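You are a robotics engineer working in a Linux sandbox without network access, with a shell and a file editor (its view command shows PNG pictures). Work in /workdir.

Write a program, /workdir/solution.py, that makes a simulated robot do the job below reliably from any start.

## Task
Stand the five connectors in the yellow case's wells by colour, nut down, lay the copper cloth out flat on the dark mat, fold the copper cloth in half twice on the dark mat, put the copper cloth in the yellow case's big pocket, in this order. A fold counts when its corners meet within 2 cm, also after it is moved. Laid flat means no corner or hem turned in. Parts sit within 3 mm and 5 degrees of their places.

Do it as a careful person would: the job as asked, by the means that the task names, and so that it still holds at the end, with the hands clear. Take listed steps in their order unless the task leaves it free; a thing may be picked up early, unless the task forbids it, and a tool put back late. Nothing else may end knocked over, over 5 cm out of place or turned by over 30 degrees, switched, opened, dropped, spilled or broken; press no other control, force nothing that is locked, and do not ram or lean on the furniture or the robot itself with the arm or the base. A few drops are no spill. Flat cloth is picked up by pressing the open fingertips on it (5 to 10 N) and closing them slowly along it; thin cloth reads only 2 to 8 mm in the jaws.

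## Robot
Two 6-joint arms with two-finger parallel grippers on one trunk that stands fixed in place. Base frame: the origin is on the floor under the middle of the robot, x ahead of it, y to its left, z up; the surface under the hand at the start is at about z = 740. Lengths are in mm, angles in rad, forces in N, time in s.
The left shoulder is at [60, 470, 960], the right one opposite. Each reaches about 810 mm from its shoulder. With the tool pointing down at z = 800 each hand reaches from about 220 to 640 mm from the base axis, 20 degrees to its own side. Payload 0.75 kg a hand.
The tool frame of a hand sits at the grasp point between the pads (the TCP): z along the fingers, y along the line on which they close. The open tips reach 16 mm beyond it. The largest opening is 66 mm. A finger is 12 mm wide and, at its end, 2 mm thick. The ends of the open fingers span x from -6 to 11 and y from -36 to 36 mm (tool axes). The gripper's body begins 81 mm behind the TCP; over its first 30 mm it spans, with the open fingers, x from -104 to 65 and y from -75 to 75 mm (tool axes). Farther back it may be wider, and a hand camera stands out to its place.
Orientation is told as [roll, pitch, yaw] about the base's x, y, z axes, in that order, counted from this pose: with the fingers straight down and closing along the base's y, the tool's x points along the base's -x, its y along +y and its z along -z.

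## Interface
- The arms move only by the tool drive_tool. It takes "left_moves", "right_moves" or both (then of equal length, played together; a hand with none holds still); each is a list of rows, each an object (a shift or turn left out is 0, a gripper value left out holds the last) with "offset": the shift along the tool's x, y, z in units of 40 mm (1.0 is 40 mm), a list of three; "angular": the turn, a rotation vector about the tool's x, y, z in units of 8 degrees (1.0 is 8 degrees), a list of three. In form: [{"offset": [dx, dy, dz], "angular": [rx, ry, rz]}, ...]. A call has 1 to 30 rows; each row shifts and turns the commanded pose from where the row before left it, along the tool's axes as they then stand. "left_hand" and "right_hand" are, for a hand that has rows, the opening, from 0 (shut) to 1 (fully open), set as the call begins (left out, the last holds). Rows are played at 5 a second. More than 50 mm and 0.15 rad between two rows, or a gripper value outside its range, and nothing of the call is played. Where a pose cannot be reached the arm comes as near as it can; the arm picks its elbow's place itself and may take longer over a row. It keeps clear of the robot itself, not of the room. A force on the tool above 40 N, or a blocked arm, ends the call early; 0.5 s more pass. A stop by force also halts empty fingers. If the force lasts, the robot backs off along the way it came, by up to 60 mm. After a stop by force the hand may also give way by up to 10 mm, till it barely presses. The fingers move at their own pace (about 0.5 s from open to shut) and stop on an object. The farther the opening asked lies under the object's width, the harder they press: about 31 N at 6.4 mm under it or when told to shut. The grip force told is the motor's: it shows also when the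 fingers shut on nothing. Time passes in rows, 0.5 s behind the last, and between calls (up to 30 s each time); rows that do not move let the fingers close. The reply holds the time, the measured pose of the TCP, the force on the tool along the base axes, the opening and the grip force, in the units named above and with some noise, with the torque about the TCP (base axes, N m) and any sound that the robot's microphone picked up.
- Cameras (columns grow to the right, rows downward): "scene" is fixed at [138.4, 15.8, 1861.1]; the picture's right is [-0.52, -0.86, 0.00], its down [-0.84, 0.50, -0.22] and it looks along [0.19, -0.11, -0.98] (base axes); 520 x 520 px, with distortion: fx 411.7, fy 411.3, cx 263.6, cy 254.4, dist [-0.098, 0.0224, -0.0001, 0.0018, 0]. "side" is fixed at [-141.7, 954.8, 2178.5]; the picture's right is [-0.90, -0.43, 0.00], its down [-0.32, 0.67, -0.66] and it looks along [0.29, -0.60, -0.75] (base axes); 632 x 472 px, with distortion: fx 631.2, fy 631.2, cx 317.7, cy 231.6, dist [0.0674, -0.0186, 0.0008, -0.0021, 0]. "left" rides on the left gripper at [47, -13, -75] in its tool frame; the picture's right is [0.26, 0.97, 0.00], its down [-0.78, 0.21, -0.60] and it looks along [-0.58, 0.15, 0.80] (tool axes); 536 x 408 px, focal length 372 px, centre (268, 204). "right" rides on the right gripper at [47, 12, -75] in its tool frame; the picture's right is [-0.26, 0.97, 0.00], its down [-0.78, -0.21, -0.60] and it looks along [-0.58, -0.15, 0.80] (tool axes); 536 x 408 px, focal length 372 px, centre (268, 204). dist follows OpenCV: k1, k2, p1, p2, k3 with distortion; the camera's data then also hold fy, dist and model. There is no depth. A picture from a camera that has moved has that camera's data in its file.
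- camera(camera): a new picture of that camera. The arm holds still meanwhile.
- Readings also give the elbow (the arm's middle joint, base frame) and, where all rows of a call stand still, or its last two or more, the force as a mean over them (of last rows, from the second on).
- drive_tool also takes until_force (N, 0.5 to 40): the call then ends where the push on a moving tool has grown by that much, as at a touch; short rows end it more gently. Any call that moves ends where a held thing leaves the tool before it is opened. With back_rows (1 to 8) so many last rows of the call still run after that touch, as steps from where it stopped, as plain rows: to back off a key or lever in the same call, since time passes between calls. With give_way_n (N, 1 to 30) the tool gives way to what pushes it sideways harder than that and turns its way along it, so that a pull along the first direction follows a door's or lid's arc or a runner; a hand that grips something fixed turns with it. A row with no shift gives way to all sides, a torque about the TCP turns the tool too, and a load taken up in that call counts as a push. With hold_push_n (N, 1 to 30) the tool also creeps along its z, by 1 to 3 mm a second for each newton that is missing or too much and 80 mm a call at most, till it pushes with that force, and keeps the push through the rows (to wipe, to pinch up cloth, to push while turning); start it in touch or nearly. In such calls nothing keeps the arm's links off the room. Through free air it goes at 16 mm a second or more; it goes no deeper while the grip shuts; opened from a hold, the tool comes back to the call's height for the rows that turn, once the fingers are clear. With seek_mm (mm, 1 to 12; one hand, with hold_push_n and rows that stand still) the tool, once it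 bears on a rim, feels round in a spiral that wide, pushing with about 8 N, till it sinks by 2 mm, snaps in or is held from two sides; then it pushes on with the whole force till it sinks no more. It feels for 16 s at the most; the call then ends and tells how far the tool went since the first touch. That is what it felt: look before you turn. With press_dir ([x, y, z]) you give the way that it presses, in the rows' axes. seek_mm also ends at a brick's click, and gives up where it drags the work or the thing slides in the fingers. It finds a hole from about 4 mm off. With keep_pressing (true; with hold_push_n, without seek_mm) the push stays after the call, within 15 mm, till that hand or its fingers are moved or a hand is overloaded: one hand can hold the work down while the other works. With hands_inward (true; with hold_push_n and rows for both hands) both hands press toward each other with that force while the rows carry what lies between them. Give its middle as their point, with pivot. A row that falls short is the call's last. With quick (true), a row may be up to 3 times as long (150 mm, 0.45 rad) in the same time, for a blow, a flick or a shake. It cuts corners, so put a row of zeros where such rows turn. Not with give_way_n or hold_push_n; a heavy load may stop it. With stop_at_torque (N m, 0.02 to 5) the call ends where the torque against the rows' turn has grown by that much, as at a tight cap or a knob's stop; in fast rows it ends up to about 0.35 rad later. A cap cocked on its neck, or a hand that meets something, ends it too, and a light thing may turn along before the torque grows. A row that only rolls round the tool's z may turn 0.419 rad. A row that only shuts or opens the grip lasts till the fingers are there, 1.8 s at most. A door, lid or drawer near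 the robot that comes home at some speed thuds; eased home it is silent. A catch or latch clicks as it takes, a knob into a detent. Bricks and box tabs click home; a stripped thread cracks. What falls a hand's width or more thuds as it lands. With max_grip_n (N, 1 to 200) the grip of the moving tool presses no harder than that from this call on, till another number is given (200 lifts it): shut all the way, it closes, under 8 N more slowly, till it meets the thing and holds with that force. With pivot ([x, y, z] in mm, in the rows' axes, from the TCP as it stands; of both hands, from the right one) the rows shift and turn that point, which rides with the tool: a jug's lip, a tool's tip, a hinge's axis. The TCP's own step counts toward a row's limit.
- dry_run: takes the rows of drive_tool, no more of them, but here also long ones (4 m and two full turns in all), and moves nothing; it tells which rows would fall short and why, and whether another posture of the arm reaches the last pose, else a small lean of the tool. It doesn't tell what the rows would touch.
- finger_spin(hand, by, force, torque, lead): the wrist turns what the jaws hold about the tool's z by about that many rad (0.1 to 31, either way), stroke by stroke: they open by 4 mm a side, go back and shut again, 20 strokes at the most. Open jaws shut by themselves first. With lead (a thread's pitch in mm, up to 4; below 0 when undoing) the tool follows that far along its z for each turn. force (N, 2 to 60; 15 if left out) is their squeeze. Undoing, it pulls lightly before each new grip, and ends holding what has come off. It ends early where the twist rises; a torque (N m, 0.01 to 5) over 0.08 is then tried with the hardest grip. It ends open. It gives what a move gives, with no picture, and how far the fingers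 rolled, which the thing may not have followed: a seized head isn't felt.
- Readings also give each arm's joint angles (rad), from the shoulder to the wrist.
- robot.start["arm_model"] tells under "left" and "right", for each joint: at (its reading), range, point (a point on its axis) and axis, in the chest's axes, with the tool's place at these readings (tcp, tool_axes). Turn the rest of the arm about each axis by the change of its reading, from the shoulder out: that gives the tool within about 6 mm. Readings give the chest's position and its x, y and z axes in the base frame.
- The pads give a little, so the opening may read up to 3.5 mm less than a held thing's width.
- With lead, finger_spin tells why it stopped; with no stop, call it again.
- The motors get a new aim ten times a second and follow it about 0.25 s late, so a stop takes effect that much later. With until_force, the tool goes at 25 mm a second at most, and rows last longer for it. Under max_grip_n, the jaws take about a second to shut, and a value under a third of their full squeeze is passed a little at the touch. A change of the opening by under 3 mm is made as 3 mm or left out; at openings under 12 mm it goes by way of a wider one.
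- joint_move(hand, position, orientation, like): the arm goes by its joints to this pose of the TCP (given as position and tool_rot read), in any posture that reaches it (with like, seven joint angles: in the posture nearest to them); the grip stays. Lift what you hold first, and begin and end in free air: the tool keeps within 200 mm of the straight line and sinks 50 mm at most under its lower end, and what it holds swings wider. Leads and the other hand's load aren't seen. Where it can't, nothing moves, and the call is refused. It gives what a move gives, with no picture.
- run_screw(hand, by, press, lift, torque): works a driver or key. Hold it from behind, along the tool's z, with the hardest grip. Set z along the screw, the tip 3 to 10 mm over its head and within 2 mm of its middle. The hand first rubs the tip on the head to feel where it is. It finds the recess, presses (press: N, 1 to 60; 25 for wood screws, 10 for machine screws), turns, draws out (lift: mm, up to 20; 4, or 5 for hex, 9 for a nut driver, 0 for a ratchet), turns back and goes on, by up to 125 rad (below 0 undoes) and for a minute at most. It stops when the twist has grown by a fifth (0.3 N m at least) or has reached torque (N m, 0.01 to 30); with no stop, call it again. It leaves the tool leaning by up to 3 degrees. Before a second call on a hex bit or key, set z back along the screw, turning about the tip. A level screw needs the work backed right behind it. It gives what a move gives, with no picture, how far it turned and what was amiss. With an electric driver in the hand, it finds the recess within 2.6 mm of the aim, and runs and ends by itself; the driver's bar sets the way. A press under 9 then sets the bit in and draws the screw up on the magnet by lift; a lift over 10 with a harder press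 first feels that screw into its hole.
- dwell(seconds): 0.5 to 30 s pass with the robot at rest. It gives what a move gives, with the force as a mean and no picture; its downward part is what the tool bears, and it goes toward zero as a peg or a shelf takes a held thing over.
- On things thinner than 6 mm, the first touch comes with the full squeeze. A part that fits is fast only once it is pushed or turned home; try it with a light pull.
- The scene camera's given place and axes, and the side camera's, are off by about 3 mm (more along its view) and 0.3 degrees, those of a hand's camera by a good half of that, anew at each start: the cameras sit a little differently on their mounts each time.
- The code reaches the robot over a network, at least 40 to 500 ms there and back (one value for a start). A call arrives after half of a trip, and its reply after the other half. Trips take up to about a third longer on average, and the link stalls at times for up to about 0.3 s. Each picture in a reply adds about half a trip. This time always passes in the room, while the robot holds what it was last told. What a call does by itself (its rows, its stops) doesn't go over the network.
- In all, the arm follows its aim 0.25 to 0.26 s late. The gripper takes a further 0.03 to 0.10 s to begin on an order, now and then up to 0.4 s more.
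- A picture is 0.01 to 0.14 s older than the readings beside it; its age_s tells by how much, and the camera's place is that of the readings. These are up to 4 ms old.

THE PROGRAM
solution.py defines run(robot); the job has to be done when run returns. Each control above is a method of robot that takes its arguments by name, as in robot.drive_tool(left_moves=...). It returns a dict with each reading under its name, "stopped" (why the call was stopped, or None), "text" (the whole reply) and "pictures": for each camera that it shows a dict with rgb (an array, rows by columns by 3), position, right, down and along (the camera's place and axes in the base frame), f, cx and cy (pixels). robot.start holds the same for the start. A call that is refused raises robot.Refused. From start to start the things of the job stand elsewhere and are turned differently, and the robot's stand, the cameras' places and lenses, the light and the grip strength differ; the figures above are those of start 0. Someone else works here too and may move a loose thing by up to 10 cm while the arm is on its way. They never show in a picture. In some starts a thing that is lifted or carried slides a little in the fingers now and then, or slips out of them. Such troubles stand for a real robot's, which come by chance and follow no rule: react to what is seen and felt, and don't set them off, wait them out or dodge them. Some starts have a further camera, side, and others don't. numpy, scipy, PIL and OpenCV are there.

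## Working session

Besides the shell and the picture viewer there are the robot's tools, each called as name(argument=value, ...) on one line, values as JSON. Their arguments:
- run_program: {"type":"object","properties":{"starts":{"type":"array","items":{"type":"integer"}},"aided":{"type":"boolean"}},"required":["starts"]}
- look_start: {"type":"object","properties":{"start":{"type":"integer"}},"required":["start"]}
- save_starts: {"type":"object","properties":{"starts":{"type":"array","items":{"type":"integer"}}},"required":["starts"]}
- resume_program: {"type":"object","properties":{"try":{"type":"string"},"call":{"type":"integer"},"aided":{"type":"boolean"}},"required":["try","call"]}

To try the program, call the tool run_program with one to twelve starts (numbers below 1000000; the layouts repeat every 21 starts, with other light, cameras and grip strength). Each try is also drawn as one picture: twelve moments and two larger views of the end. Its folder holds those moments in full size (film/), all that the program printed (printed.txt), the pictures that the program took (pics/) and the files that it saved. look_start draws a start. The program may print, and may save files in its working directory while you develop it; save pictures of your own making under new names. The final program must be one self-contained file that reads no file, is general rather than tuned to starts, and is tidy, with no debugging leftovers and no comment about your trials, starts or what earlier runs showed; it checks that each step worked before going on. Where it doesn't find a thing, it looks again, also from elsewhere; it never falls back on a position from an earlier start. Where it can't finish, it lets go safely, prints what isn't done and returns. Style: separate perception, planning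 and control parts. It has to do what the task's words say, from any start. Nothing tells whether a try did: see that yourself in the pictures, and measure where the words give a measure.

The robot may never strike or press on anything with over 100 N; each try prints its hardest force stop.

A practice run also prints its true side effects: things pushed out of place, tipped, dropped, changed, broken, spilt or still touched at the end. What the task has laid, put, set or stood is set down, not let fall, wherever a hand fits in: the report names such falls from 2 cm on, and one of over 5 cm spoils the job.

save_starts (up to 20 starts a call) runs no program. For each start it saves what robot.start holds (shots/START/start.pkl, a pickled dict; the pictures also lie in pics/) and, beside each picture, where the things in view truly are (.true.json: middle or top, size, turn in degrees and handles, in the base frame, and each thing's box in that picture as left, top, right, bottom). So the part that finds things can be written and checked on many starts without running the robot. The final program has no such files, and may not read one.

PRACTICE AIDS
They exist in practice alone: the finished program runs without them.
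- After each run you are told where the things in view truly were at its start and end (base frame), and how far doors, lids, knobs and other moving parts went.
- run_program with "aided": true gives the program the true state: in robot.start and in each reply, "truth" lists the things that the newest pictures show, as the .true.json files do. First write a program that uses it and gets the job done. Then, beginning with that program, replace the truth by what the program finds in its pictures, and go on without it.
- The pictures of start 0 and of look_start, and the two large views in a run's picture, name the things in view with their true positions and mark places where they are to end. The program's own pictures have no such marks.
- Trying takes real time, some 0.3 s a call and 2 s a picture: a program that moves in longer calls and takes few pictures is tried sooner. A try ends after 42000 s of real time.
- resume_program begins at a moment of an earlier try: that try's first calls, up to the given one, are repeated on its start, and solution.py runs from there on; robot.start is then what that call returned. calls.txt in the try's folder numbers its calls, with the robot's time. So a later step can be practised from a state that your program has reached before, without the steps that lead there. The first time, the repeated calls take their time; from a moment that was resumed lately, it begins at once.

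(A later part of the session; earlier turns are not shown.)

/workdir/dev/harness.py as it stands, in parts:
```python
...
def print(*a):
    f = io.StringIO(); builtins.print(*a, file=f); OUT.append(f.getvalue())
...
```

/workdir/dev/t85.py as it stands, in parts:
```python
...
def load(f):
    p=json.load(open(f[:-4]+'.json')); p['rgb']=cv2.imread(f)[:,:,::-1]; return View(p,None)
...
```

```bash
cd /workdir/runs; for s in 138 141; do echo == $s; grep -v 'text:' 072_start$s/log.txt | cut -c1-230 | head -120; done
```

```text
== 138
mat [481.18 -28.53   0.  ] case [ 486.6  -373.32    0.  ]
   [41] note {'blue': ('[282,-302,740]', 'up', 1.0), 'green': ('[293,-404,740]', 'up', 1.0), 'orange': ('[306,-460,740]', 'up', 0.8), 'white': ('[303,-531,740]', 'up', 0.85)} | true y[485,-375,757][740.0, 774.0]
   [43] note {'blue': ('[282,-302,740]', 'up', 1.0), 'green': ('[293,-404,740]', 'up', 1.0), 'orange': ('[306,-461,740]', 'up', 0.84), 'white': ('[303,-532,740]', 'up', 0.95), 'red': ('[472,-588,740]', 'up', 0.94)} | true y[485,-3
   [43] loose {'blue': ('[282,-302,740]', 'up', 1.0), 'green': ('[293,-404,740]', 'up', 1.0), 'orange': ('[306,-461,740]', 'up', 0.84), 'white': ('[303,-532,740]', 'up', 0.95), 'red': ('[472,-588,740]', 'up', 0.94)} seated []
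   76 s: seat white
[43] SEAT t=76 white
   [45] SETBACK the white connector is not where it was
   82 s: the white connector is not where it was
   [45] recover held False gap 66.0 at [305,-530,874]
   [51] note {'blue': ('[281,-302,740]', 'up', 0.99), 'green': ('[292,-404,740]', 'up', 0.98), 'orange': ('[305,-460,740]', 'up', 0.85), 'white': ('[366,-624,754]', -56, 0.77)} | true y[485,-375,757][740.0, 774.0]
   [53] note {'blue': ('[281,-302,740]', 'up', 0.99), 'green': ('[292,-404,740]', 'up', 0.98), 'orange': ('[305,-460,740]', 'up', 0.85), 'white': ('[367,-625,752]', -55, 0.77), 'red': ('[472,-588,740]', 'up', 0.91)} | true y[485,-
   [53] loose {'blue': ('[281,-302,740]', 'up', 0.99), 'green': ('[292,-404,740]', 'up', 0.98), 'orange': ('[305,-460,740]', 'up', 0.85), 'white': ('[367,-625,752]', -55, 0.77), 'red': ('[472,-588,740]', 'up', 0.91)} seated []
   99 s: seat blue
[53] SEAT t=99 blue
   [63] picked [281,-302,788] [37,0,0] gap 18.6 held [0.3,-0.1,47.7]
   [65] carried, low 790
   [67] aim held [0.2,-1.4,47.4] [0,0] case [487.1,-373.0] depth -18
   [73] aim held [0.2,-1.0,47.5] [0,0] case [486.8,-373.0] depth -21
   [79] aim held [0.1,-1.3,47.0] [0,0] case [487.2,-373.0] depth -23
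   [83] mouth [-4.8,-1.2,20.7] yaw 35
  [87] stopped: stopped in row 3 (right hand): it sank and bears again, or is held from two sides; the commanded pose is now the measured one
   [89] pressed depth 22.2
   [93] SETBACK the blue connector is not to be seen in its well
  159 s: the blue connector is not to be seen in its well
   [93] recover held False gap 65.6 at [369,-366,866]
   [99] note {'green': ('[293,-404,740]', 'up', 1.0), 'orange': ('[305,-460,740]', 'up', 0.82), 'white': ('[366,-624,754]', -55, 0.73)} | true y[485,-371,757][740.0, 774.0]
   [101] note {'green': ('[293,-404,740]', 'up', 1.0), 'orange': ('[306,-461,740]', 'up', 0.85), 'white': ('[367,-625,751]', -54, 0.77), 'red': ('[472,-588,740]', 'up', 0.92)} | true y[485,-371,757][740.0, 774.0]
   [103] note {'green': ('[293,-404,740]', 'up', 1.0), 'orange': ('[306,-461,740]', 'up', 0.85), 'white': ('[367,-625,751]', -54, 0.77), 'red': ('[472,-588,740]', 'up', 0.92)} | true y[485,-371,757][740.0, 774.0]
   [105] note {'green': ('[293,-404,740]', 'up', 1.0), 'orange': ('[306,-461,740]', 'up', 0.85), 'white': ('[365,-625,753]', -56, 0.85), 'red': ('[471,-588,740]', 'up', 0.93)} | true y[485,-371,757][740.0, 774.0]
   [107] note {'green': ('[293,-404,740]', 'up', 1.0), 'orange': ('[306,-461,740]', 'up', 0.85), 'white': ('[365,-625,753]', -56, 0.85), 'red': ('[471,-588,740]', 'up', 0.93)} | true y[485,-371,757][740.0, 774.0]
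   [109] note {'green': ('[293,-404,740]', 'up', 1.0), 'orange': ('[306,-461,740]', 'up', 0.85), 'white': ('[365,-625,753]', -56, 0.85), 'red': ('[471,-588,740]', 'up', 0.93)} | true y[485,-371,757][740.0, 774.0]
   [111] note {'green': ('[293,-404,740]', 'up', 1.0), 'orange': ('[306,-461,740]', 'up', 0.85), 'white': ('[365,-625,753]', -56, 0.85), 'red': ('[471,-588,740]', 'up', 0.93)} | true y[485,-371,757][740.0, 774.0]
   [113] note {'green': ('[293,-404,740]', 'up', 1.0), 'orange': ('[306,-461,740]', 'up', 0.85), 'white': ('[365,-625,753]', -56, 0.85), 'red': ('[471,-587,740]', 'up', 0.95)} | true y[485,-371,757][740.0, 774.0]
   [115] note {'green': ('[293,-404,740]', 'up', 1.0), 'orange': ('[306,-461,740]', 'up', 0.85), 'white': ('[365,-625,753]', -56, 0.85), 'red': ('[471,-587,740]', 'up', 0.95)} | true y[485,-371,757][740.0, 774.0]
   [117] note {'green': ('[293,-404,740]', 'up', 1.0), 'orange': ('[306,-461,740]', 'up', 0.85), 'white': ('[365,-625,753]', -56, 0.85), 'red': ('[471,-587,740]', 'up', 0.95)} | true y[485,-371,757][740.0, 774.0]
   [119] note {'green': ('[293,-404,740]', 'up', 1.0), 'orange': ('[306,-461,740]', 'up', 0.85), 'white': ('[365,-625,753]', -56, 0.85), 'red': ('[471,-587,740]', 'up', 0.95)} | true y[485,-371,757][740.0, 774.0]
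   [121] note {'green': ('[293,-404,740]', 'up', 1.0), 'orange': ('[306,-461,740]', 'up', 0.85), 'white': ('[365,-625,753]', -56, 0.85), 'red': ('[471,-587,740]', 'up', 0.95)} | true y[485,-371,757][740.0, 774.0]
   [123] note {'green': ('[293,-404,740]', 'up', 1.0), 'orange': ('[306,-461,740]', 'up', 0.85), 'white': ('[365,-625,753]', -56, 0.85), 'red': ('[471,-587,740]', 'up', 0.95)} | true y[485,-371,757][740.0, 774.0]
   [125] note {'green': ('[293,-404,740]', 'up', 1.0), 'orange': ('[306,-461,740]', 'up', 0.85), 'white': ('[365,-625,753]', -56, 0.85), 'red': ('[471,-587,740]', 'up', 0.95)} | true y[485,-371,757][740.0, 774.0]
   [127] note {'green': ('[293,-404,740]', 'up', 1.0), 'orange': ('[306,-461,740]', 'up', 0.85), 'white': ('[365,-625,753]', -56, 0.85), 'red': ('[471,-587,740]', 'up', 0.95)} | true y[485,-371,757][740.0, 774.0]
   [130] note {'green': ('[293,-404,740]', 'up', 1.0), 'orange': ('[306,-461,740]', 'up', 0.85), 'white': ('[365,-625,753]', -56, 0.85), 'red': ('[471,-587,740]', 'up', 0.95)} | true y[485,-371,757][740.0, 774.0]
   [130] loose {'green': ('[293,-404,740]', 'up', 1.0), 'orange': ('[306,-461,740]', 'up', 0.85), 'white': ('[365,-625,753]', -56, 0.85), 'red': ('[471,-587,740]', 'up', 0.95)} seated []
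  242 s: seat orange
[130] SEAT t=241 orange
   [140] picked [305,-461,787] [2,0,0] gap 18.6 held [-0.4,0.1,47.1]
   [142] carried, low 789
   [144] aim held [-0.4,-1.4,46.4] [0,0] case [486.5,-369.9] depth -18
   [150] aim held [-0.5,-1.4,46.3] [0,0] case [486.7,-369.5] depth -21
   [153] mouth [0.8,0.3,3.5] yaw 0
   [157] pressed depth 22.1
   truth ([373.0, -327.0, 778.0], [750.0, 806.0]) well [374,-325]
  277 s: seat red
[161] SEAT t=277 red
   [171] picked [470,-588,787] [-16,0,0] gap 18.8 held [-0.1,0.1,47.5]
   [174] carried, low 790
   [176] aim held [-0.1,0.1,48.4] [0,0] case [486.5,-369.7] depth -16
   [179] mouth [-0.5,0.7,4.5] yaw 85
   [184] pressed depth 24.8
   truth ([373.0, -286.0, 778.0], [750.0, 806.0]) well [374,-284]
  312 s: seat green
[188] SEAT t=311 green
   [198] picked [292,-405,788] [16,0,0] gap 15.2 held [0.1,0.2,47.9]
   [200] carried, low 790
   [202] aim held [0.1,-0.9,46.9] [0,0] case [486.9,-370.2] depth -18
   [208] aim held [0.1,-1.2,47.3] [0,0] case [486.8,-370.4] depth -23
   [211] mouth [0.1,-1.2,3.5] yaw 15
   [215] pressed depth 21.9
   truth ([371.0, -458.0, 790.0], [750.0, 830.0]) well [373,-457]
  347 s: stand_up white
[219] STAND_UP t=346 white
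   [229] picked [340,-589,758] [-57,0,0] gap 29.2 held [-43.9,0.4,3.7]
[229] SET_DOWN t=359 white False
   [231] carried, low 847
  377 s: stand_up white
[238] STAND_UP t=377 white
   [240] SETBACK the white connector is not where it was
  380 s: the white connector is not where it was
   [240] recover held False gap 66.0 at [343,-69,822]
   [246] note {'white': ('[800,-198,755]', 41, 0.56)} | true y[485,-372,757][740.0, 774.0]
   [248] note {'white': ('[800,-198,755]', 41, 0.56)} | true y[485,-372,757][740.0, 774.0]
   [250] note {'white': ('[800,-198,755]', 41, 0.56)} | true y[485,-372,757][740.0, 774.0]
   [252] note {'white': ('[800,-198,755]', 41, 0.56)} | true y[485,-372,757][740.0, 774.0]
   [254] note {'white': ('[483,-135,759]', -35, 0.67)} | true y[485,-372,757][740.0, 774.0]
   [256] note {'white': ('[491,-120,754]', -16, 0.79)} | true y[485,-372,757][740.0, 774.0]
   [256] loose {'white': ('[491,-120,754]', -16, 0.79)} seated ['blue', 'green', 'orange', 'red']
  406 s: stand_up white
[256] STAND_UP t=405 white
   [258] SETBACK the white connector is not where it was
  410 s: the white connector is not where it was
   [258] recover held False gap 66.0 at [345,-84,816]
   [264] note {} | true y[485,-372,757][740.0, 774.0]
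   [266] note {} | true y[485,-372,757][740.0, 774.0]
   [268] note {} | true y[485,-372,757][740.0, 774.0]
   [270] note {} | true y[485,-372,757][740.0, 774.0]
   [272] note {'white': ('[491,-120,756]', -14, 0.7)} | true y[485,-372,757][740.0, 774.0]
   [274] note {'white': ('[491,-120,755]', -16, 0.85)} | true y[485,-372,757][740.0, 774.0]
   [274] loose {'white': ('[491,-120,755]', -16, 0.85)} seated ['blue', 'green', 'orange', 'red']
  436 s: stand_up white
[274] STAND_UP t=436 white
   [279] SETBACK the white connector is not where it was
  444 s: the white connector is not where it was
   [279] recover held False gap 46.0 at [403,-96,788]
   [285] note {'white': ('[800,-197,755]', 41, 0.57)} | true y[485,-372,757][740.0, 774.0]
   [287] note {'white': ('[800,-197,755]', 41, 0.57)} | true y[485,-372,757][740.0, 774.0]
   [289] note {'white': ('[800,-197,755]', 41, 0.57)} | true y[485,-372,757][740.0, 774.0]
   [291] note {'white': ('[800,-197,755]', 41, 0.57)} | true y[485,-372,757][740.0, 774.0]
   [293] note {'white': ('[490,-119,755]', -14, 0.74)} | true y[485,-372,757][740.0, 774.0]
   [293] loose {'white': ('[490,-119,755]', -14, 0.74)} seated ['blue', 'green', 'orange', 'red']
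  467 s: stand_up white
[293] STAND_UP t=467 white
   [298] SETBACK the white connector is not where it was
  475 s: the white connector is not where it was
   [298] recover held False gap 46.0 at [402,-96,789]
   [304] note {'white': ('[801,-200,754]', 37, 0.59)} | true y[485,-372,757][740.0, 774.0]
   [306] note {'white': ('[801,-200,754]', 37, 0.59)} | true y[485,-372,757][740.0, 774.0]
   [308] note {'white': ('[801,-200,754]', 37, 0.59)} | true y[485,-372,757][740.0, 774.0]
   [310] note {'white': ('[801,-200,754]', 37, 0.59)} | true y[485,-372,757][740.0, 774.0]
   [312] note {'white': ('[491,-119,755]', -14, 0.7)} | true y[485,-372,757][740.0, 774.0]
   [314] note {'white': ('[491,-119,755]', -14, 0.81)} | true y[485,-372,757][740.0, 774.0]
   [314] loose {'white': ('[491,-119,755]', -14, 0.81)} seated ['blue', 'green', 'orange', 'red']
== 141
mat [429.45 -32.24   0.  ] case [ 434.64 -377.26    0.  ]
   [41] note {'blue': ('[259,-272,740]', 'up', 0.99), 'green': ('[228,-439,740]', 'up', 1.0), 'white': ('[235,-510,740]', 'up', 0.85)} | true y[435,-375,757][740.0, 774.0]
   [43] note {'blue': ('[259,-272,740]', 'up', 0.99), 'green': ('[228,-439,740]', 'up', 1.0), 'white': ('[235,-510,740]', 'up', 0.85), 'orange': ('[240,-599,740]', 'up', 0.78), 'red': ('[328,-554,740]', 'up', 0.84)} | true y[435,-
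   [43] loose {'blue': ('[259,-272,740]', 'up', 0.99), 'green': ('[228,-439,740]', 'up', 1.0), 'white': ('[235,-510,740]', 'up', 0.85), 'orange': ('[240,-599,740]', 'up', 0.78), 'red': ('[328,-554,740]', 'up', 0.84)} seated []
   92 s: seat white
[43] SEAT t=92 white
   [53] picked [235,-508,790] [-3,-4,0] gap 30.4 held [-3.4,-0.1,50.1]
  [55] stopped: stopped in row 5 (right hand): the held thing left the tool; the commanded pose is now the measured one
   [55] SETBACK the hand was stopped on its way
  115 s: the hand was stopped on its way
   [55] recover held True gap 0.0 at [285,-454,840]
   [61] note {'blue': ('[259,-272,740]', 'up', 0.96), 'green': ('[228,-439,740]', 'up', 0.93), 'white': ('[253,-481,740]', 'up', 0.9)} | true y[435,-375,757][740.0, 774.0]
   [63] note {'blue': ('[259,-272,740]', 'up', 0.96), 'green': ('[228,-439,740]', 'up', 0.93), 'white': ('[253,-481,740]', 'up', 0.95), 'orange': ('[240,-598,740]', 'up', 0.76), 'red': ('[328,-554,740]', 'up', 0.85)} | true y[435,
   [63] loose {'blue': ('[259,-272,740]', 'up', 0.96), 'green': ('[228,-439,740]', 'up', 0.93), 'white': ('[253,-481,740]', 'up', 0.95), 'orange': ('[240,-598,740]', 'up', 0.76), 'red': ('[328,-554,740]', 'up', 0.85)} seated []
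  134 s: seat blue
[63] SEAT t=134 blue
   [73] picked [258,-272,788] [5,0,0] gap 18.7 held [-0.9,-0.1,47.6]
   [75] carried, low 789
   [77] aim held [-2.1,-0.3,47.5] [0,0] case [434.8,-377.4] depth -17
   [80] mouth [0.4,-1.3,3.8] yaw 4
   [85] pressed depth 22.9
   truth ([321.0, -372.0, 778.0], [750.0, 807.0]) well [322,-374]
  175 s: seat orange
[89] SEAT t=175 orange
   [99] picked [240,-598,788] [-1,-2,0] gap 18.7 held [-2.0,0.0,47.5]
   [101] carried, low 820
   [105] aim held [-2.0,0.0,47.5] [2,0] case [434.8,-377.3] depth -18
   [108] mouth [-1.1,-0.1,3.4] yaw 84
   [112] pressed depth 21.2
   truth ([321.0, -330.0, 778.0], [750.0, 806.0]) well [322,-334]
  216 s: seat red
[116] SEAT t=216 red
   [126] picked [327,-553,787] [-18,0,0] gap 18.7 held [-1.1,0.0,47.1]
   [128] carried, low 786
   [129] aim held [-2.7,1.4,47.9] [0,0] case [434.4,-377.1] depth -13
   [132] mouth [1.0,1.1,5.7] yaw 84
   [136] pressed depth 23.3
   truth ([321.0, -290.0, 778.0], [750.0, 806.0]) well [321,-292]
  256 s: seat green
[140] SEAT t=255 green
   [150] picked [228,-438,787] [26,-12,-6] gap 15.6 held [-10.2,0.1,46.1]
   [152] carried, low 790
   [154] aim held [-10.2,0.1,46.1] [13,0] case [434.7,-376.8] depth -17
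   [161] aim held [-10.2,0.1,46.1] [13,0] case [427.4,-384.5] depth -23
   [164] mouth [-0.8,-0.4,2.7] yaw 24
  [167] stopped: stopped in row 3 (right hand): the held thing left the tool; the commanded pose is now the measured one
   [169] pressed depth 17.0
   [173] SETBACK the green connector is not in the fingers
  305 s: the green connector is not in the fingers
   [173] recover held False gap 0.0 at [315,-466,840]
   [179] note {} | true y[428,-383,757][740.0, 774.0]
   [181] note {'green': ('[260,-491,781]', -152, 0.69)} | true y[428,-383,757][740.0, 774.0]
   [183] note {'green': ('[260,-491,781]', -152, 0.69)} | true y[428,-383,757][740.0, 774.0]
   [185] note {'green': ('[260,-493,780]', -150, 0.74)} | true y[428,-383,757][740.0, 774.0]
   [187] note {'green': ('[260,-493,780]', -150, 0.74)} | true y[428,-383,757][740.0, 774.0]
   [189] note {'green': ('[260,-493,780]', -150, 0.74)} | true y[428,-383,757][740.0, 774.0]
   [191] note {'green': ('[260,-493,780]', -150, 0.74)} | true y[428,-383,757][740.0, 774.0]
   [193] note {'green': ('[260,-493,780]', -150, 0.74)} | true y[428,-383,757][740.0, 774.0]
   [195] note {'green': ('[260,-493,780]', -150, 0.74)} | true y[428,-383,757][740.0, 774.0]
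   [197] note {'green': ('[260,-493,780]', -150, 0.74)} | true y[428,-383,757][740.0, 774.0]
   [199] note {'green': ('[260,-493,780]', -150, 0.74)} | true y[428,-383,757][740.0, 774.0]
   [201] note {'green': ('[260,-493,780]', -150, 0.74)} | true y[428,-383,757][740.0, 774.0]
   [203] note {'green': ('[260,-493,780]', -150, 0.74)} | true y[428,-383,757][740.0, 774.0]
   [205] note {'green': ('[260,-493,780]', -150, 0.74)} | true y[428,-383,757][740.0, 774.0]
   [207] note {'green': ('[260,-493,780]', -150, 0.74)} | true y[428,-383,757][740.0, 774.0]
   [210] note {'green': ('[260,-493,780]', -150, 0.74)} | true y[428,-383,757][740.0, 774.0]
   [210] loose {'green': ('[260,-493,780]', -150, 0.74)} seated ['blue', 'orange', 'red']
  384 s: stand_up green
[210] STAND_UP t=384 green
   [220] picked [292,-472,792] [29,-15,-8] gap 15.2 held [35.0,1.3,20.1]
[220] SET_DOWN t=405 green False
   [222] carried, low 826
  424 s: stand_up green
[229] STAND_UP t=424 green
   [241] picked [377,-103,763] [-28,42,-22] gap 15.2 held [-25.0,-0.2,39.7]
[241] SET_DOWN t=446 green True
   [244] carried, low 839
  466 s: seat green
[251] SEAT t=466 green
   [263] picked [392,-110,789] [48,0,0] gap 15.2 held [-0.9,0.2,46.8]
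   [266] carried, low 792
   [268] aim held [-0.9,1.1,46.9] [0,0] case [427.2,-384.5] depth -18
   [271] mouth [0.2,-1.1,4.2] yaw 45
   [276] pressed depth 22.9
   truth ([310.0, -464.0, 790.0], [750.0, 830.0]) well [311,-467]
   [282] note {'white': ('[691,-217,754]', -9, 0.58)} | true y[428,-383,757][740.0, 774.0]
   [284] note {'white': ('[691,-217,754]', -9, 0.58)} | true y[428,-383,757][740.0, 774.0]
   [286] note {'white': ('[691,-217,754]', -9, 0.58)} | true y[428,-383,757][740.0, 774.0]
   [288] note {'white': ('[691,-217,754]', -9, 0.58)} | true y[428,-383,757][740.0, 774.0]
   [290] note {'white': ('[691,-217,754]', -9, 0.58)} | true y[428,-383,757][740.0, 774.0]
   [292] note {'white': ('[691,-217,754]', -9, 0.58)} | true y[428,-383,757][740.0, 774.0]
   [294] note {'white': ('[691,-217,754]', -9, 0.58)} | true y[428,-383,757][740.0, 774.0]
   [296] note {'white': ('[691,-217,754]', -9, 0.58)} | true y[428,-383,757][740.0, 774.0]
   [298] note {'white': ('[691,-217,754]', -9, 0.58)} | true y[428,-383,757][740.0, 774.0]
   [300] note {'white': ('[691,-217,754]', -9, 0.58)} | true y[428,-383,757][740.0, 774.0]
   [302] note {'white': ('[691,-217,754]', -9, 0.58)} | true y[428,-383,757][740.0, 774.0]
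   [304] note {'white': ('[691,-217,754]', -9, 0.58)} | true y[428,-383,757][740.0, 774.0]
   [306] note {'white': ('[691,-217,754]', -9, 0.58)} | true y[428,-383,757][740.0, 774.0]
   [308] note {'white': ('[691,-217,754]', -9, 0.58)} | true y[428,-383,757][740.0, 774.0]
   [310] note {'white': ('[691,-217,754]', -9, 0.58)} | true y[428,-383,757][740.0, 774.0]
   [313] note {'white': ('[691,-217,754]', -9, 0.58)} | true y[428,-383,757][740.0, 774.0]
   [313] loose {'white': ('[691,-217,754]', -9, 0.58)} seated ['blue', 'green', 'orange', 'red']
  581 s: stand_up white
[313] STAND_UP t=581 white
   [315] SETBACK the white connector is not where it was
  587 s: the white connector is not where it was
   [315] recover held False gap 65.9 at [587,-210,858]
   [321] note {'white': ('[691,-217,753]', -11, 0.55)} | true y[428,-383,757][740.0, 774.0]
   [323] note {'white': ('[691,-217,753]', -11, 0.55)} | true y[428,-383,757][740.0, 774.0]
   [325] note {'white': ('[691,-217,753]', -11, 0.55)} | true y[428,-383,757][740.0, 774.0]
   [327] note {'white': ('[691,-217,753]', -11, 0.55)} | true y[428,-383,757][740.0, 774.0]
   [329] note {'white': ('[691,-217,753]', -11, 0.55)} | true y[428,-383,757][740.0, 774.0]
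   [331] note {'white': ('[691,-217,753]', -11, 0.55)} | true y[428,-383,757][740.0, 774.0]
   [333] note {'white': ('[691,-217,753]', -11, 0.55)} | true y[428,-383,757][740.0, 774.0]
   [335] note {'white': ('[691,-217,753]', -11, 0.55)} | true y[428,-383,757][740.0, 774.0]
   [337] note {'white': ('[691,-217,753]', -11, 0.55)} | true y[428,-383,757][740.0, 774.0]
   [339] note {'white': ('[691,-217,753]', -11, 0.55)} | true y[428,-383,757][740.0, 774.0]
   [341] note {'white': ('[691,-217,753]', -11, 0.55)} | true y[428,-383,757][740.0, 774.0]
   [343] note {'white': ('[691,-217,753]', -11, 0.55)} | true y[428,-383,757][740.0, 774.0]
   [345] note {'white': ('[691,-217,753]', -11, 0.55)} | true y[428,-383,757][740.0, 774.0]
```

View /workdir/runs/072_start141/film.png

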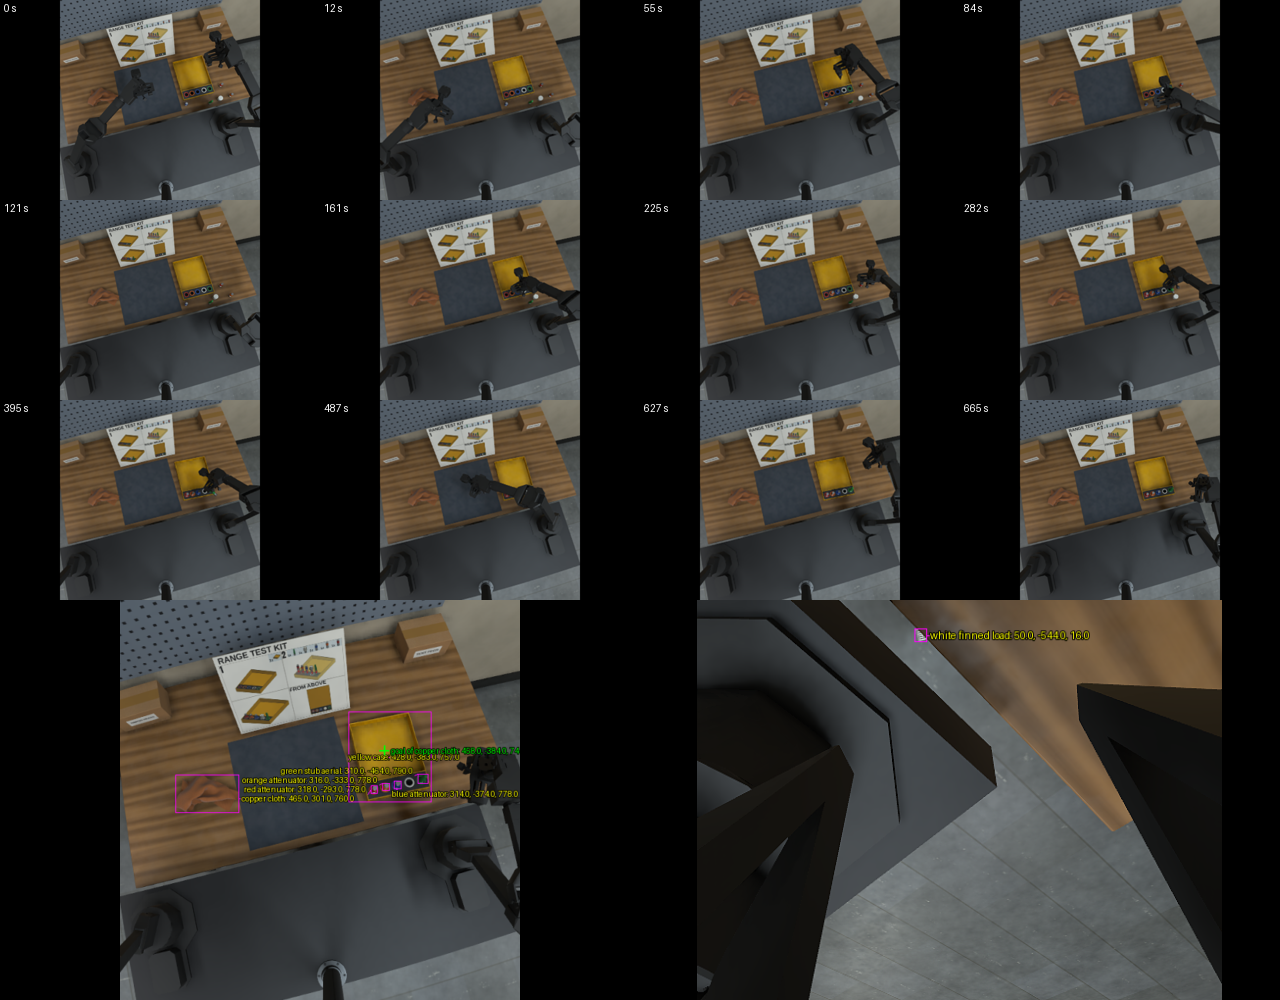

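```bash
cd /workdir/runs/072_start141; ls pics | grep png | tr '\n' ' ' | cut -c1-2500; cat ../../mont.py; sed -n 150,175p calls.txt
```

```text
000_left.png 000_right.png 000_scene.png 000_side.png 002_scene.png 003_scene.png 004_scene.png 007_left.png 009_left.png 012_left.png 014_left.png 017_left.png 019_left.png 023_left.png 027_right.png 030_right.png 032_right.png 035_right.png 037_right.png 040_right.png 042_right.png 045_right.png 047_right.png 052_right.png 055_right.png 058_right.png 061_right.png 075_scene.png 077_right.png 080_right.png 082_right.png 086_right.png 096_right.png 110_right.png 112_right.png 116_right.png 128_right.png 141_right.png 143_right.png 147_right.png 156_right.png 168_right.png 170_right.png 173_right.png 183_right.png 191_right.png 208_scene.png 210_right.png 212_right.png 214_right.png 216_right.png 219_right.png 221_right.png 223_right.png 225_right.png 227_right.png 230_right.png 232_right.png 234_right.png 236_right.png 238_right.png 241_right.png 244_right.png 246_right.png 250_right.png 267_right.png 269_right.png 273_right.png 291_right.png 293_right.png 296_right.png 307_right.png 320_right.png 322_right.png 324_right.png 326_right.png 328_right.png 330_right.png 332_right.png 334_right.png 337_right.png 339_right.png 341_right.png 343_right.png 345_right.png 347_right.png 349_right.png 351_right.png 355_right.png 357_right.png 361_scene.png 363_right.png 365_right.png 367_right.png 369_right.png 371_right.png 373_right.png 375_right.png 378_right.png 380_right.png 382_right.png 384_right.png 386_right.png 388_right.png 390_right.png 392_right.png 396_right.png 
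import cv2,numpy as np
for g in range(0,21,6):
    ims=[]
    for i in range(g,g+6):
        if i<21:
            im=cv2.imread(f'shots/{i}/pics/000_scene.png'); im=cv2.resize(im,(520,520)); cv2.putText(im,str(i),(5,25),0,0.9,(0,255,255),2)
        else: im=np.zeros((520,520,3),np.uint8)
        ims.append(im)
    cv2.imwrite(f'pics/m{g}.png',np.vstack([np.hstack(ims[:3]),np.hstack(ims[3:])]))
150 273.3 s drive_tool
151 275.2 s drive_tool
152 277.5 s drive_tool
153 278.6 s drive_tool
154 279.0 s camera
155 280.4 s drive_tool
156 281.6 s drive_tool
157 282.9 s drive_tool
158 284.2 s drive_tool
159 285.5 s drive_tool
160 286.7 s drive_tool
161 287.1 s camera
162 289.1 s drive_tool
163 290.4 s drive_tool
164 291.7 s drive_tool
165 292.7 s drive_tool
166 294.6 s drive_tool
167 296.0 s drive_tool
168 297.9 s drive_tool
169 299.7 s drive_tool
170 301.6 s drive_tool
171 302.7 s drive_tool
172 304.0 s drive_tool
173 305.4 s drive_tool
174 307.1 s drive_tool
175 309.0 s drive_tool
```

```bash
cd /workdir/dev; cat > mm.py <<'EOF'
import sys,cv2,numpy as np,glob
# mm.py run out cols names...
run,out,cols=sys.argv[1],sys.argv[2],int(sys.argv[3]); ims=[]
for n in sys.argv[4:]:
    f=glob.glob(f'/workdir/runs/{run}/pics/{n}*.png')[0]; im=cv2.resize(cv2.imread(f),(536,408)); cv2.putText(im,f.split('/')[-1],(5,20),0,0.6,(0,255,255),2); ims.append(im)
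while len(ims)%cols: ims.append(np.zeros_like(ims[0]))
cv2.imwrite(f'/workdir/pics/{out}.png',np.vstack([np.hstack(ims[i:i+cols]) for i in range(0,len(ims),cols)]))
EOF
python3 mm.py 072_start141 a 3 170 173 183 191 208 210
```

```text
(no output)
```

View /workdir/pics/a.png

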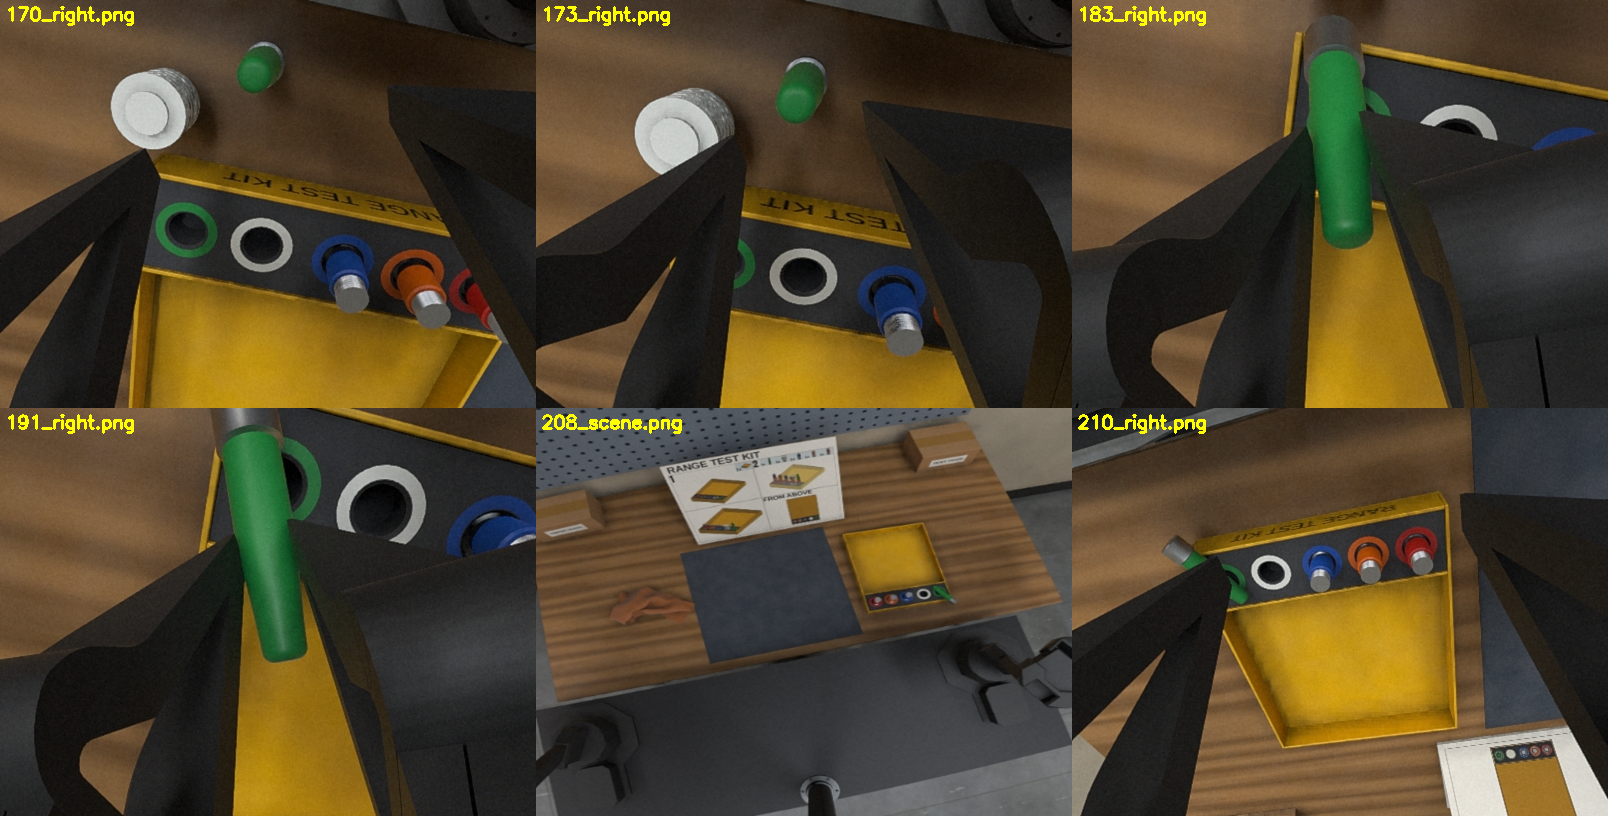

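```bash
cd /workdir/dev; cat t93.py | head -30; cat > t95.py <<'EOF'
import sys,pickle,numpy as np
np.set_printoptions(suppress=True,precision=1,linewidth=200)
run=sys.argv[1]; a,b=int(sys.argv[2]),int(sys.argv[3])
for v in pickle.load(open(f'/workdir/runs/{run}/log.pkl','rb'))['views']:
    if a<=v['call']<=b:
        print(v['call'],v['camera'],v['poses']['right'][:3],np.degrees(v['poses']['right'][3:]),'gap',v['gaps']['right'],'|',' '.join('%s%s t%s'%(t['name'][0],t['centre'],t.get('tilt')) for t in v['truth'] if t['name'][0] in sys.argv[4] and 'centre' in t))
EOF
python3 t95.py 072_start141 140 182 gwy; grep -n 'text:' ../runs/072_start141/log.txt | awk -F'[][]' '$2>=148 && $2<=174' | cut -c1-300
```

```text
from t67 import *
import lib
for run in ['070_start144','070_start145','070_start150','070_start151']:
    ck=pickle.load(open('/workdir/runs/'+run+'/log.pkl','rb'))['check']
    job,rows=fake(run,60); job.rig.robot.Refused=KeyError; job.held={}; P=Packing(job); sp,f=P.spreading,P.folding
    print('=====',run,job.mat[:2].round())
    m=cloth_place(job.mat); job.rig.look=lambda c:None; lib.hem_near=lambda v,h,z:h; lib.lies_at=lambda *a:False
    lib.tip_in_space=lambda a,b,t,z,s:t; lib.tip_near=lambda v,t,z,s:t
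    def sq(m,a,b): return Shape(np.vstack([np.linspace(p,q,60,endpoint=False) for p,q in zip(m+SQUARE*(a,b),m+np.roll(SQUARE,-1,0)*(a,b))]))
    _c=Handling.carry
    def carry(self,st,**k):
        for s in st: print('   ',*['%s%s%s sl%.0f'%(h[0],moved(frame_of(p),TIP*UP).round(),(p[3:]/DEG).round(),self.arms[h].slack(p)) for h,p in s.items()]) if show(st) else 0
        _c(self,st,**k)
    Handling.carry=carry
    show=lambda st:len(st)==5 and sp.BACK_TILT and st[3]['left'][2]>1000
    for sp.BACK_TILT in (1.15,): r0=rows[0]; sp.lay_by_near_edge(sq(m,160,160)); print('rows',rows[0]-r0); job.park(*HANDS)
    show=lambda st:len(st) in(3,5)
    f.quarter(sq(strip_place(job.mat)-(65,0),80,160)); Handling.carry=_c
140 right [ 318.5 -297.1  865.7] [84.6 -1.   0. ] gap 65.5 | w[254.0, -479.0, 769.0] t0 g[228.0, -436.0, 780.0] t0 y[435.0, -375.0, 757.0] t0
142 right [ 246.1 -427.5  869. ] [ 26.  -11.4  -5.3] gap 65.5 | w[254.0, -479.0, 769.0] t0 g[228.0, -436.0, 780.0] t0 y[435.0, -375.0, 757.0] t0
145 right [ 240.7 -432.6  847.4] [ 25.4 -11.4  -5.1] gap 34.7 | w[254.0, -479.0, 769.0] t0 g[228.0, -436.0, 780.0] t0 y[435.0, -375.0, 757.0] t0
154 right [ 320.4 -464.9  837.3] [ 24.7 -12.   -5.5] gap 14.4 | w[254.0, -479.0, 769.0] t0 g[311.0, -465.0, 812.0] t34 y[435.0, -375.0, 757.0] t0
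161 right [ 326.6 -463.5  843.1] [ 25.3 -10.4  -5.6] gap 14.4 | w[254.0, -479.0, 769.0] t0 g[315.0, -466.0, 821.0] t56 y[428.0, -383.0, 757.0] t0
177 scene [ 171.4 -687.2 1014.5] [-33.9   0.1   0.9] gap 12.1 | w[50.0, -544.0, 16.0] t90 g[295.0, -471.0, 781.0] t94
179 right [ 212.6 -331.5  983.6] [ 0.4 -0.2 -0.9] gap 65.9 | w[50.0, -544.0, 16.0] t90 g[295.0, -471.0, 781.0] t94 y[428.0, -383.0, 757.0] t0
181 right [ 220.7 -504.4  985.1] [0.3 0.1 0.2] gap 65.9 | w[50.0, -544.0, 16.0] t90 g[295.0, -471.0, 781.0] t94 y[428.0, -383.0, 757.0] t0
48:  [167] text: ['heard: thud', 'stopped in row 3 (right hand): the held thing left the tool; the commanded pose is now the measured one']
```

```bash
cd /workdir/runs; for s in 133 135 168 170 172 173 174; do echo == $s; grep -v 'text:' 072_start$s/log.txt | grep -v ' note ' | grep -B7 -A1 'SETBACK' | cut -c1-170; done
```

```text
== 133
   [137] mouth [-0.9,-0.7,2.3] yaw -84
   [142] pressed depth 23.7
   truth ([372.0, -377.0, 778.0], [750.0, 806.0]) well [375,-382]
  221 s: seat red
[146] SEAT t=221 red
   [156] picked [285,-485,787] [-4,0,0] gap 18.6 held [-0.4,0.1,46.9]
  [157] stopped: stopped in row 6 (right hand): the held thing left the tool; the commanded pose is now the measured one
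   [157] SETBACK the hand was stopped on its way
  236 s: the hand was stopped on its way
--
   [182] mouth [0.0,-0.3,3.1] yaw 89
   [186] pressed depth 22.2
   truth ([372.0, -508.0, 790.0], [750.0, 830.0]) well [374,-513]
  285 s: seat red
[190] SEAT t=285 red
   [200] picked [278,-482,787] [-4,0,0] gap 18.6 held [0.7,-0.1,47.4]
  [201] stopped: stopped in row 5 (right hand): the held thing left the tool; the commanded pose is now the measured one
   [201] SETBACK the hand was stopped on its way
  300 s: the hand was stopped on its way
== 135
[156] SEAT t=234 green
   [166] picked [234,-326,787] [0,-5,0] gap 15.4 held [-4.7,0.0,46.7]
   [168] carried, low 819
   [172] aim held [-4.7,0.0,46.7] [5,0] case [434.0,-376.9] depth -20
   [175] mouth [-0.4,-1.3,3.5] yaw -90
  [178] stopped: stopped in row 3 (right hand): it sank and bears again, or is held from two sides; the commanded pose is now the measured one
   [180] pressed depth 24.4
   [184] SETBACK the green connector is not to be seen in its well
  280 s: the green connector is not to be seen in its well
== 168
   [55] carried, low 788
   [57] aim held [-0.4,-1.1,49.0] [0,0] case [436.6,-377.4] depth -18
   [64] aim held [-0.3,-1.1,49.6] [0,0] case [436.3,-377.1] depth -24
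   [70] aim held [-0.4,-0.6,48.4] [0,0] case [436.5,-377.4] depth -22
   [74] mouth [-6.1,-0.4,21.7] yaw -14
  [78] stopped: stopped in row 3 (right hand): it sank and bears again, or is held from two sides; the commanded pose is now the measured one
   [80] pressed depth 22.6
   [84] SETBACK the white connector is not to be seen in its well
  149 s: the white connector is not to be seen in its well
--
  181 s: seat blue
[98] SEAT t=180 blue
   [108] picked [228,-304,788] [25,-12,-6] gap 18.9 held [-11.1,-0.0,46.5]
   [110] carried, low 789
   [112] aim held [-11.3,-0.1,47.4] [13,0] case [444.2,-370.4] depth -16
   [115] mouth [0.9,-0.7,2.8] yaw 75
   [120] pressed depth 23.7
   [124] SETBACK the blue connector is not to be seen in its well
  219 s: the blue connector is not to be seen in its well
--
  313 s: seat green
[186] SEAT t=313 green
   [196] picked [260,-346,788] [27,0,0] gap 15.5 held [-0.4,-0.0,47.8]
   [198] carried, low 823
   [202] aim held [0.7,0.5,46.9] [1,0] case [442.7,-375.0] depth -19
   [205] mouth [0.6,0.1,3.7] yaw 90
   [210] pressed depth 21.5
   [214] SETBACK the green connector is not to be seen in its well
  354 s: the green connector is not to be seen in its well
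== 170
   [153] mouth [-0.6,1.1,2.8] yaw 84
   [158] pressed depth 22.6
   truth ([322.0, -294.0, 778.0], [750.0, 806.0]) well [322,-295]
  230 s: seat green
[162] SEAT t=229 green
   [172] picked [240,-321,787] [0,-2,0] gap 15.3 held [-1.3,-0.2,47.2]
  [174] stopped: stopped in row 8 (right hand): the held thing left the tool; the commanded pose is now the measured one
   [174] SETBACK the hand was stopped on its way
  248 s: the hand was stopped on its way
== 172
   [81] carried, low 789
   [83] aim held [-0.7,1.0,46.8] [0,0] case [485.4,-376.4] depth -18
   [89] aim held [-0.7,1.0,46.8] [0,0] case [485.6,-376.2] depth -21
   [95] aim held [-0.8,1.3,46.8] [0,0] case [485.1,-376.3] depth -22
   [99] mouth [-6.5,-1.8,19.7] yaw 89
  [103] stopped: stopped in row 3 (right hand): it sank and bears again, or is held from two sides; the commanded pose is now the measured one
   [105] pressed depth 21.8
   [109] SETBACK the blue connector is not to be seen in its well
  167 s: the blue connector is not to be seen in its well
== 173
[73] SEAT t=138 blue
   [83] picked [238,-277,787] [62,-9,-16] gap 18.7 held [-15.4,-0.1,44.1]
   [85] carried, low 788
   [87] aim held [-15.6,0.8,44.9] [18,0] case [432.0,-377.0] depth -17
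   [93] aim held [-16.3,0.0,44.7] [18,0] case [432.4,-376.9] depth -21
   [96] mouth [0.2,0.5,3.8] yaw 69
   [101] pressed depth 23.7
   [105] SETBACK the blue connector is not to be seen in its well
  187 s: the blue connector is not to be seen in its well
== 174
[101] SEAT t=192 orange
   [111] picked [330,-528,787] [-62,0,0] gap 18.7 held [1.0,0.0,47.5]
   [113] carried, low 820
   [117] aim held [1.0,-2.0,47.6] [0,0] case [433.5,-376.7] depth -19
   [120] mouth [-0.1,0.3,3.5] yaw -75
  [123] stopped: stopped in row 3 (right hand): it sank and bears again, or is held from two sides; the commanded pose is now the measured one
   [125] pressed depth 23.0
   [129] SETBACK the orange connector is not to be seen in its well
  251 s: the orange connector is not to be seen in its well
```

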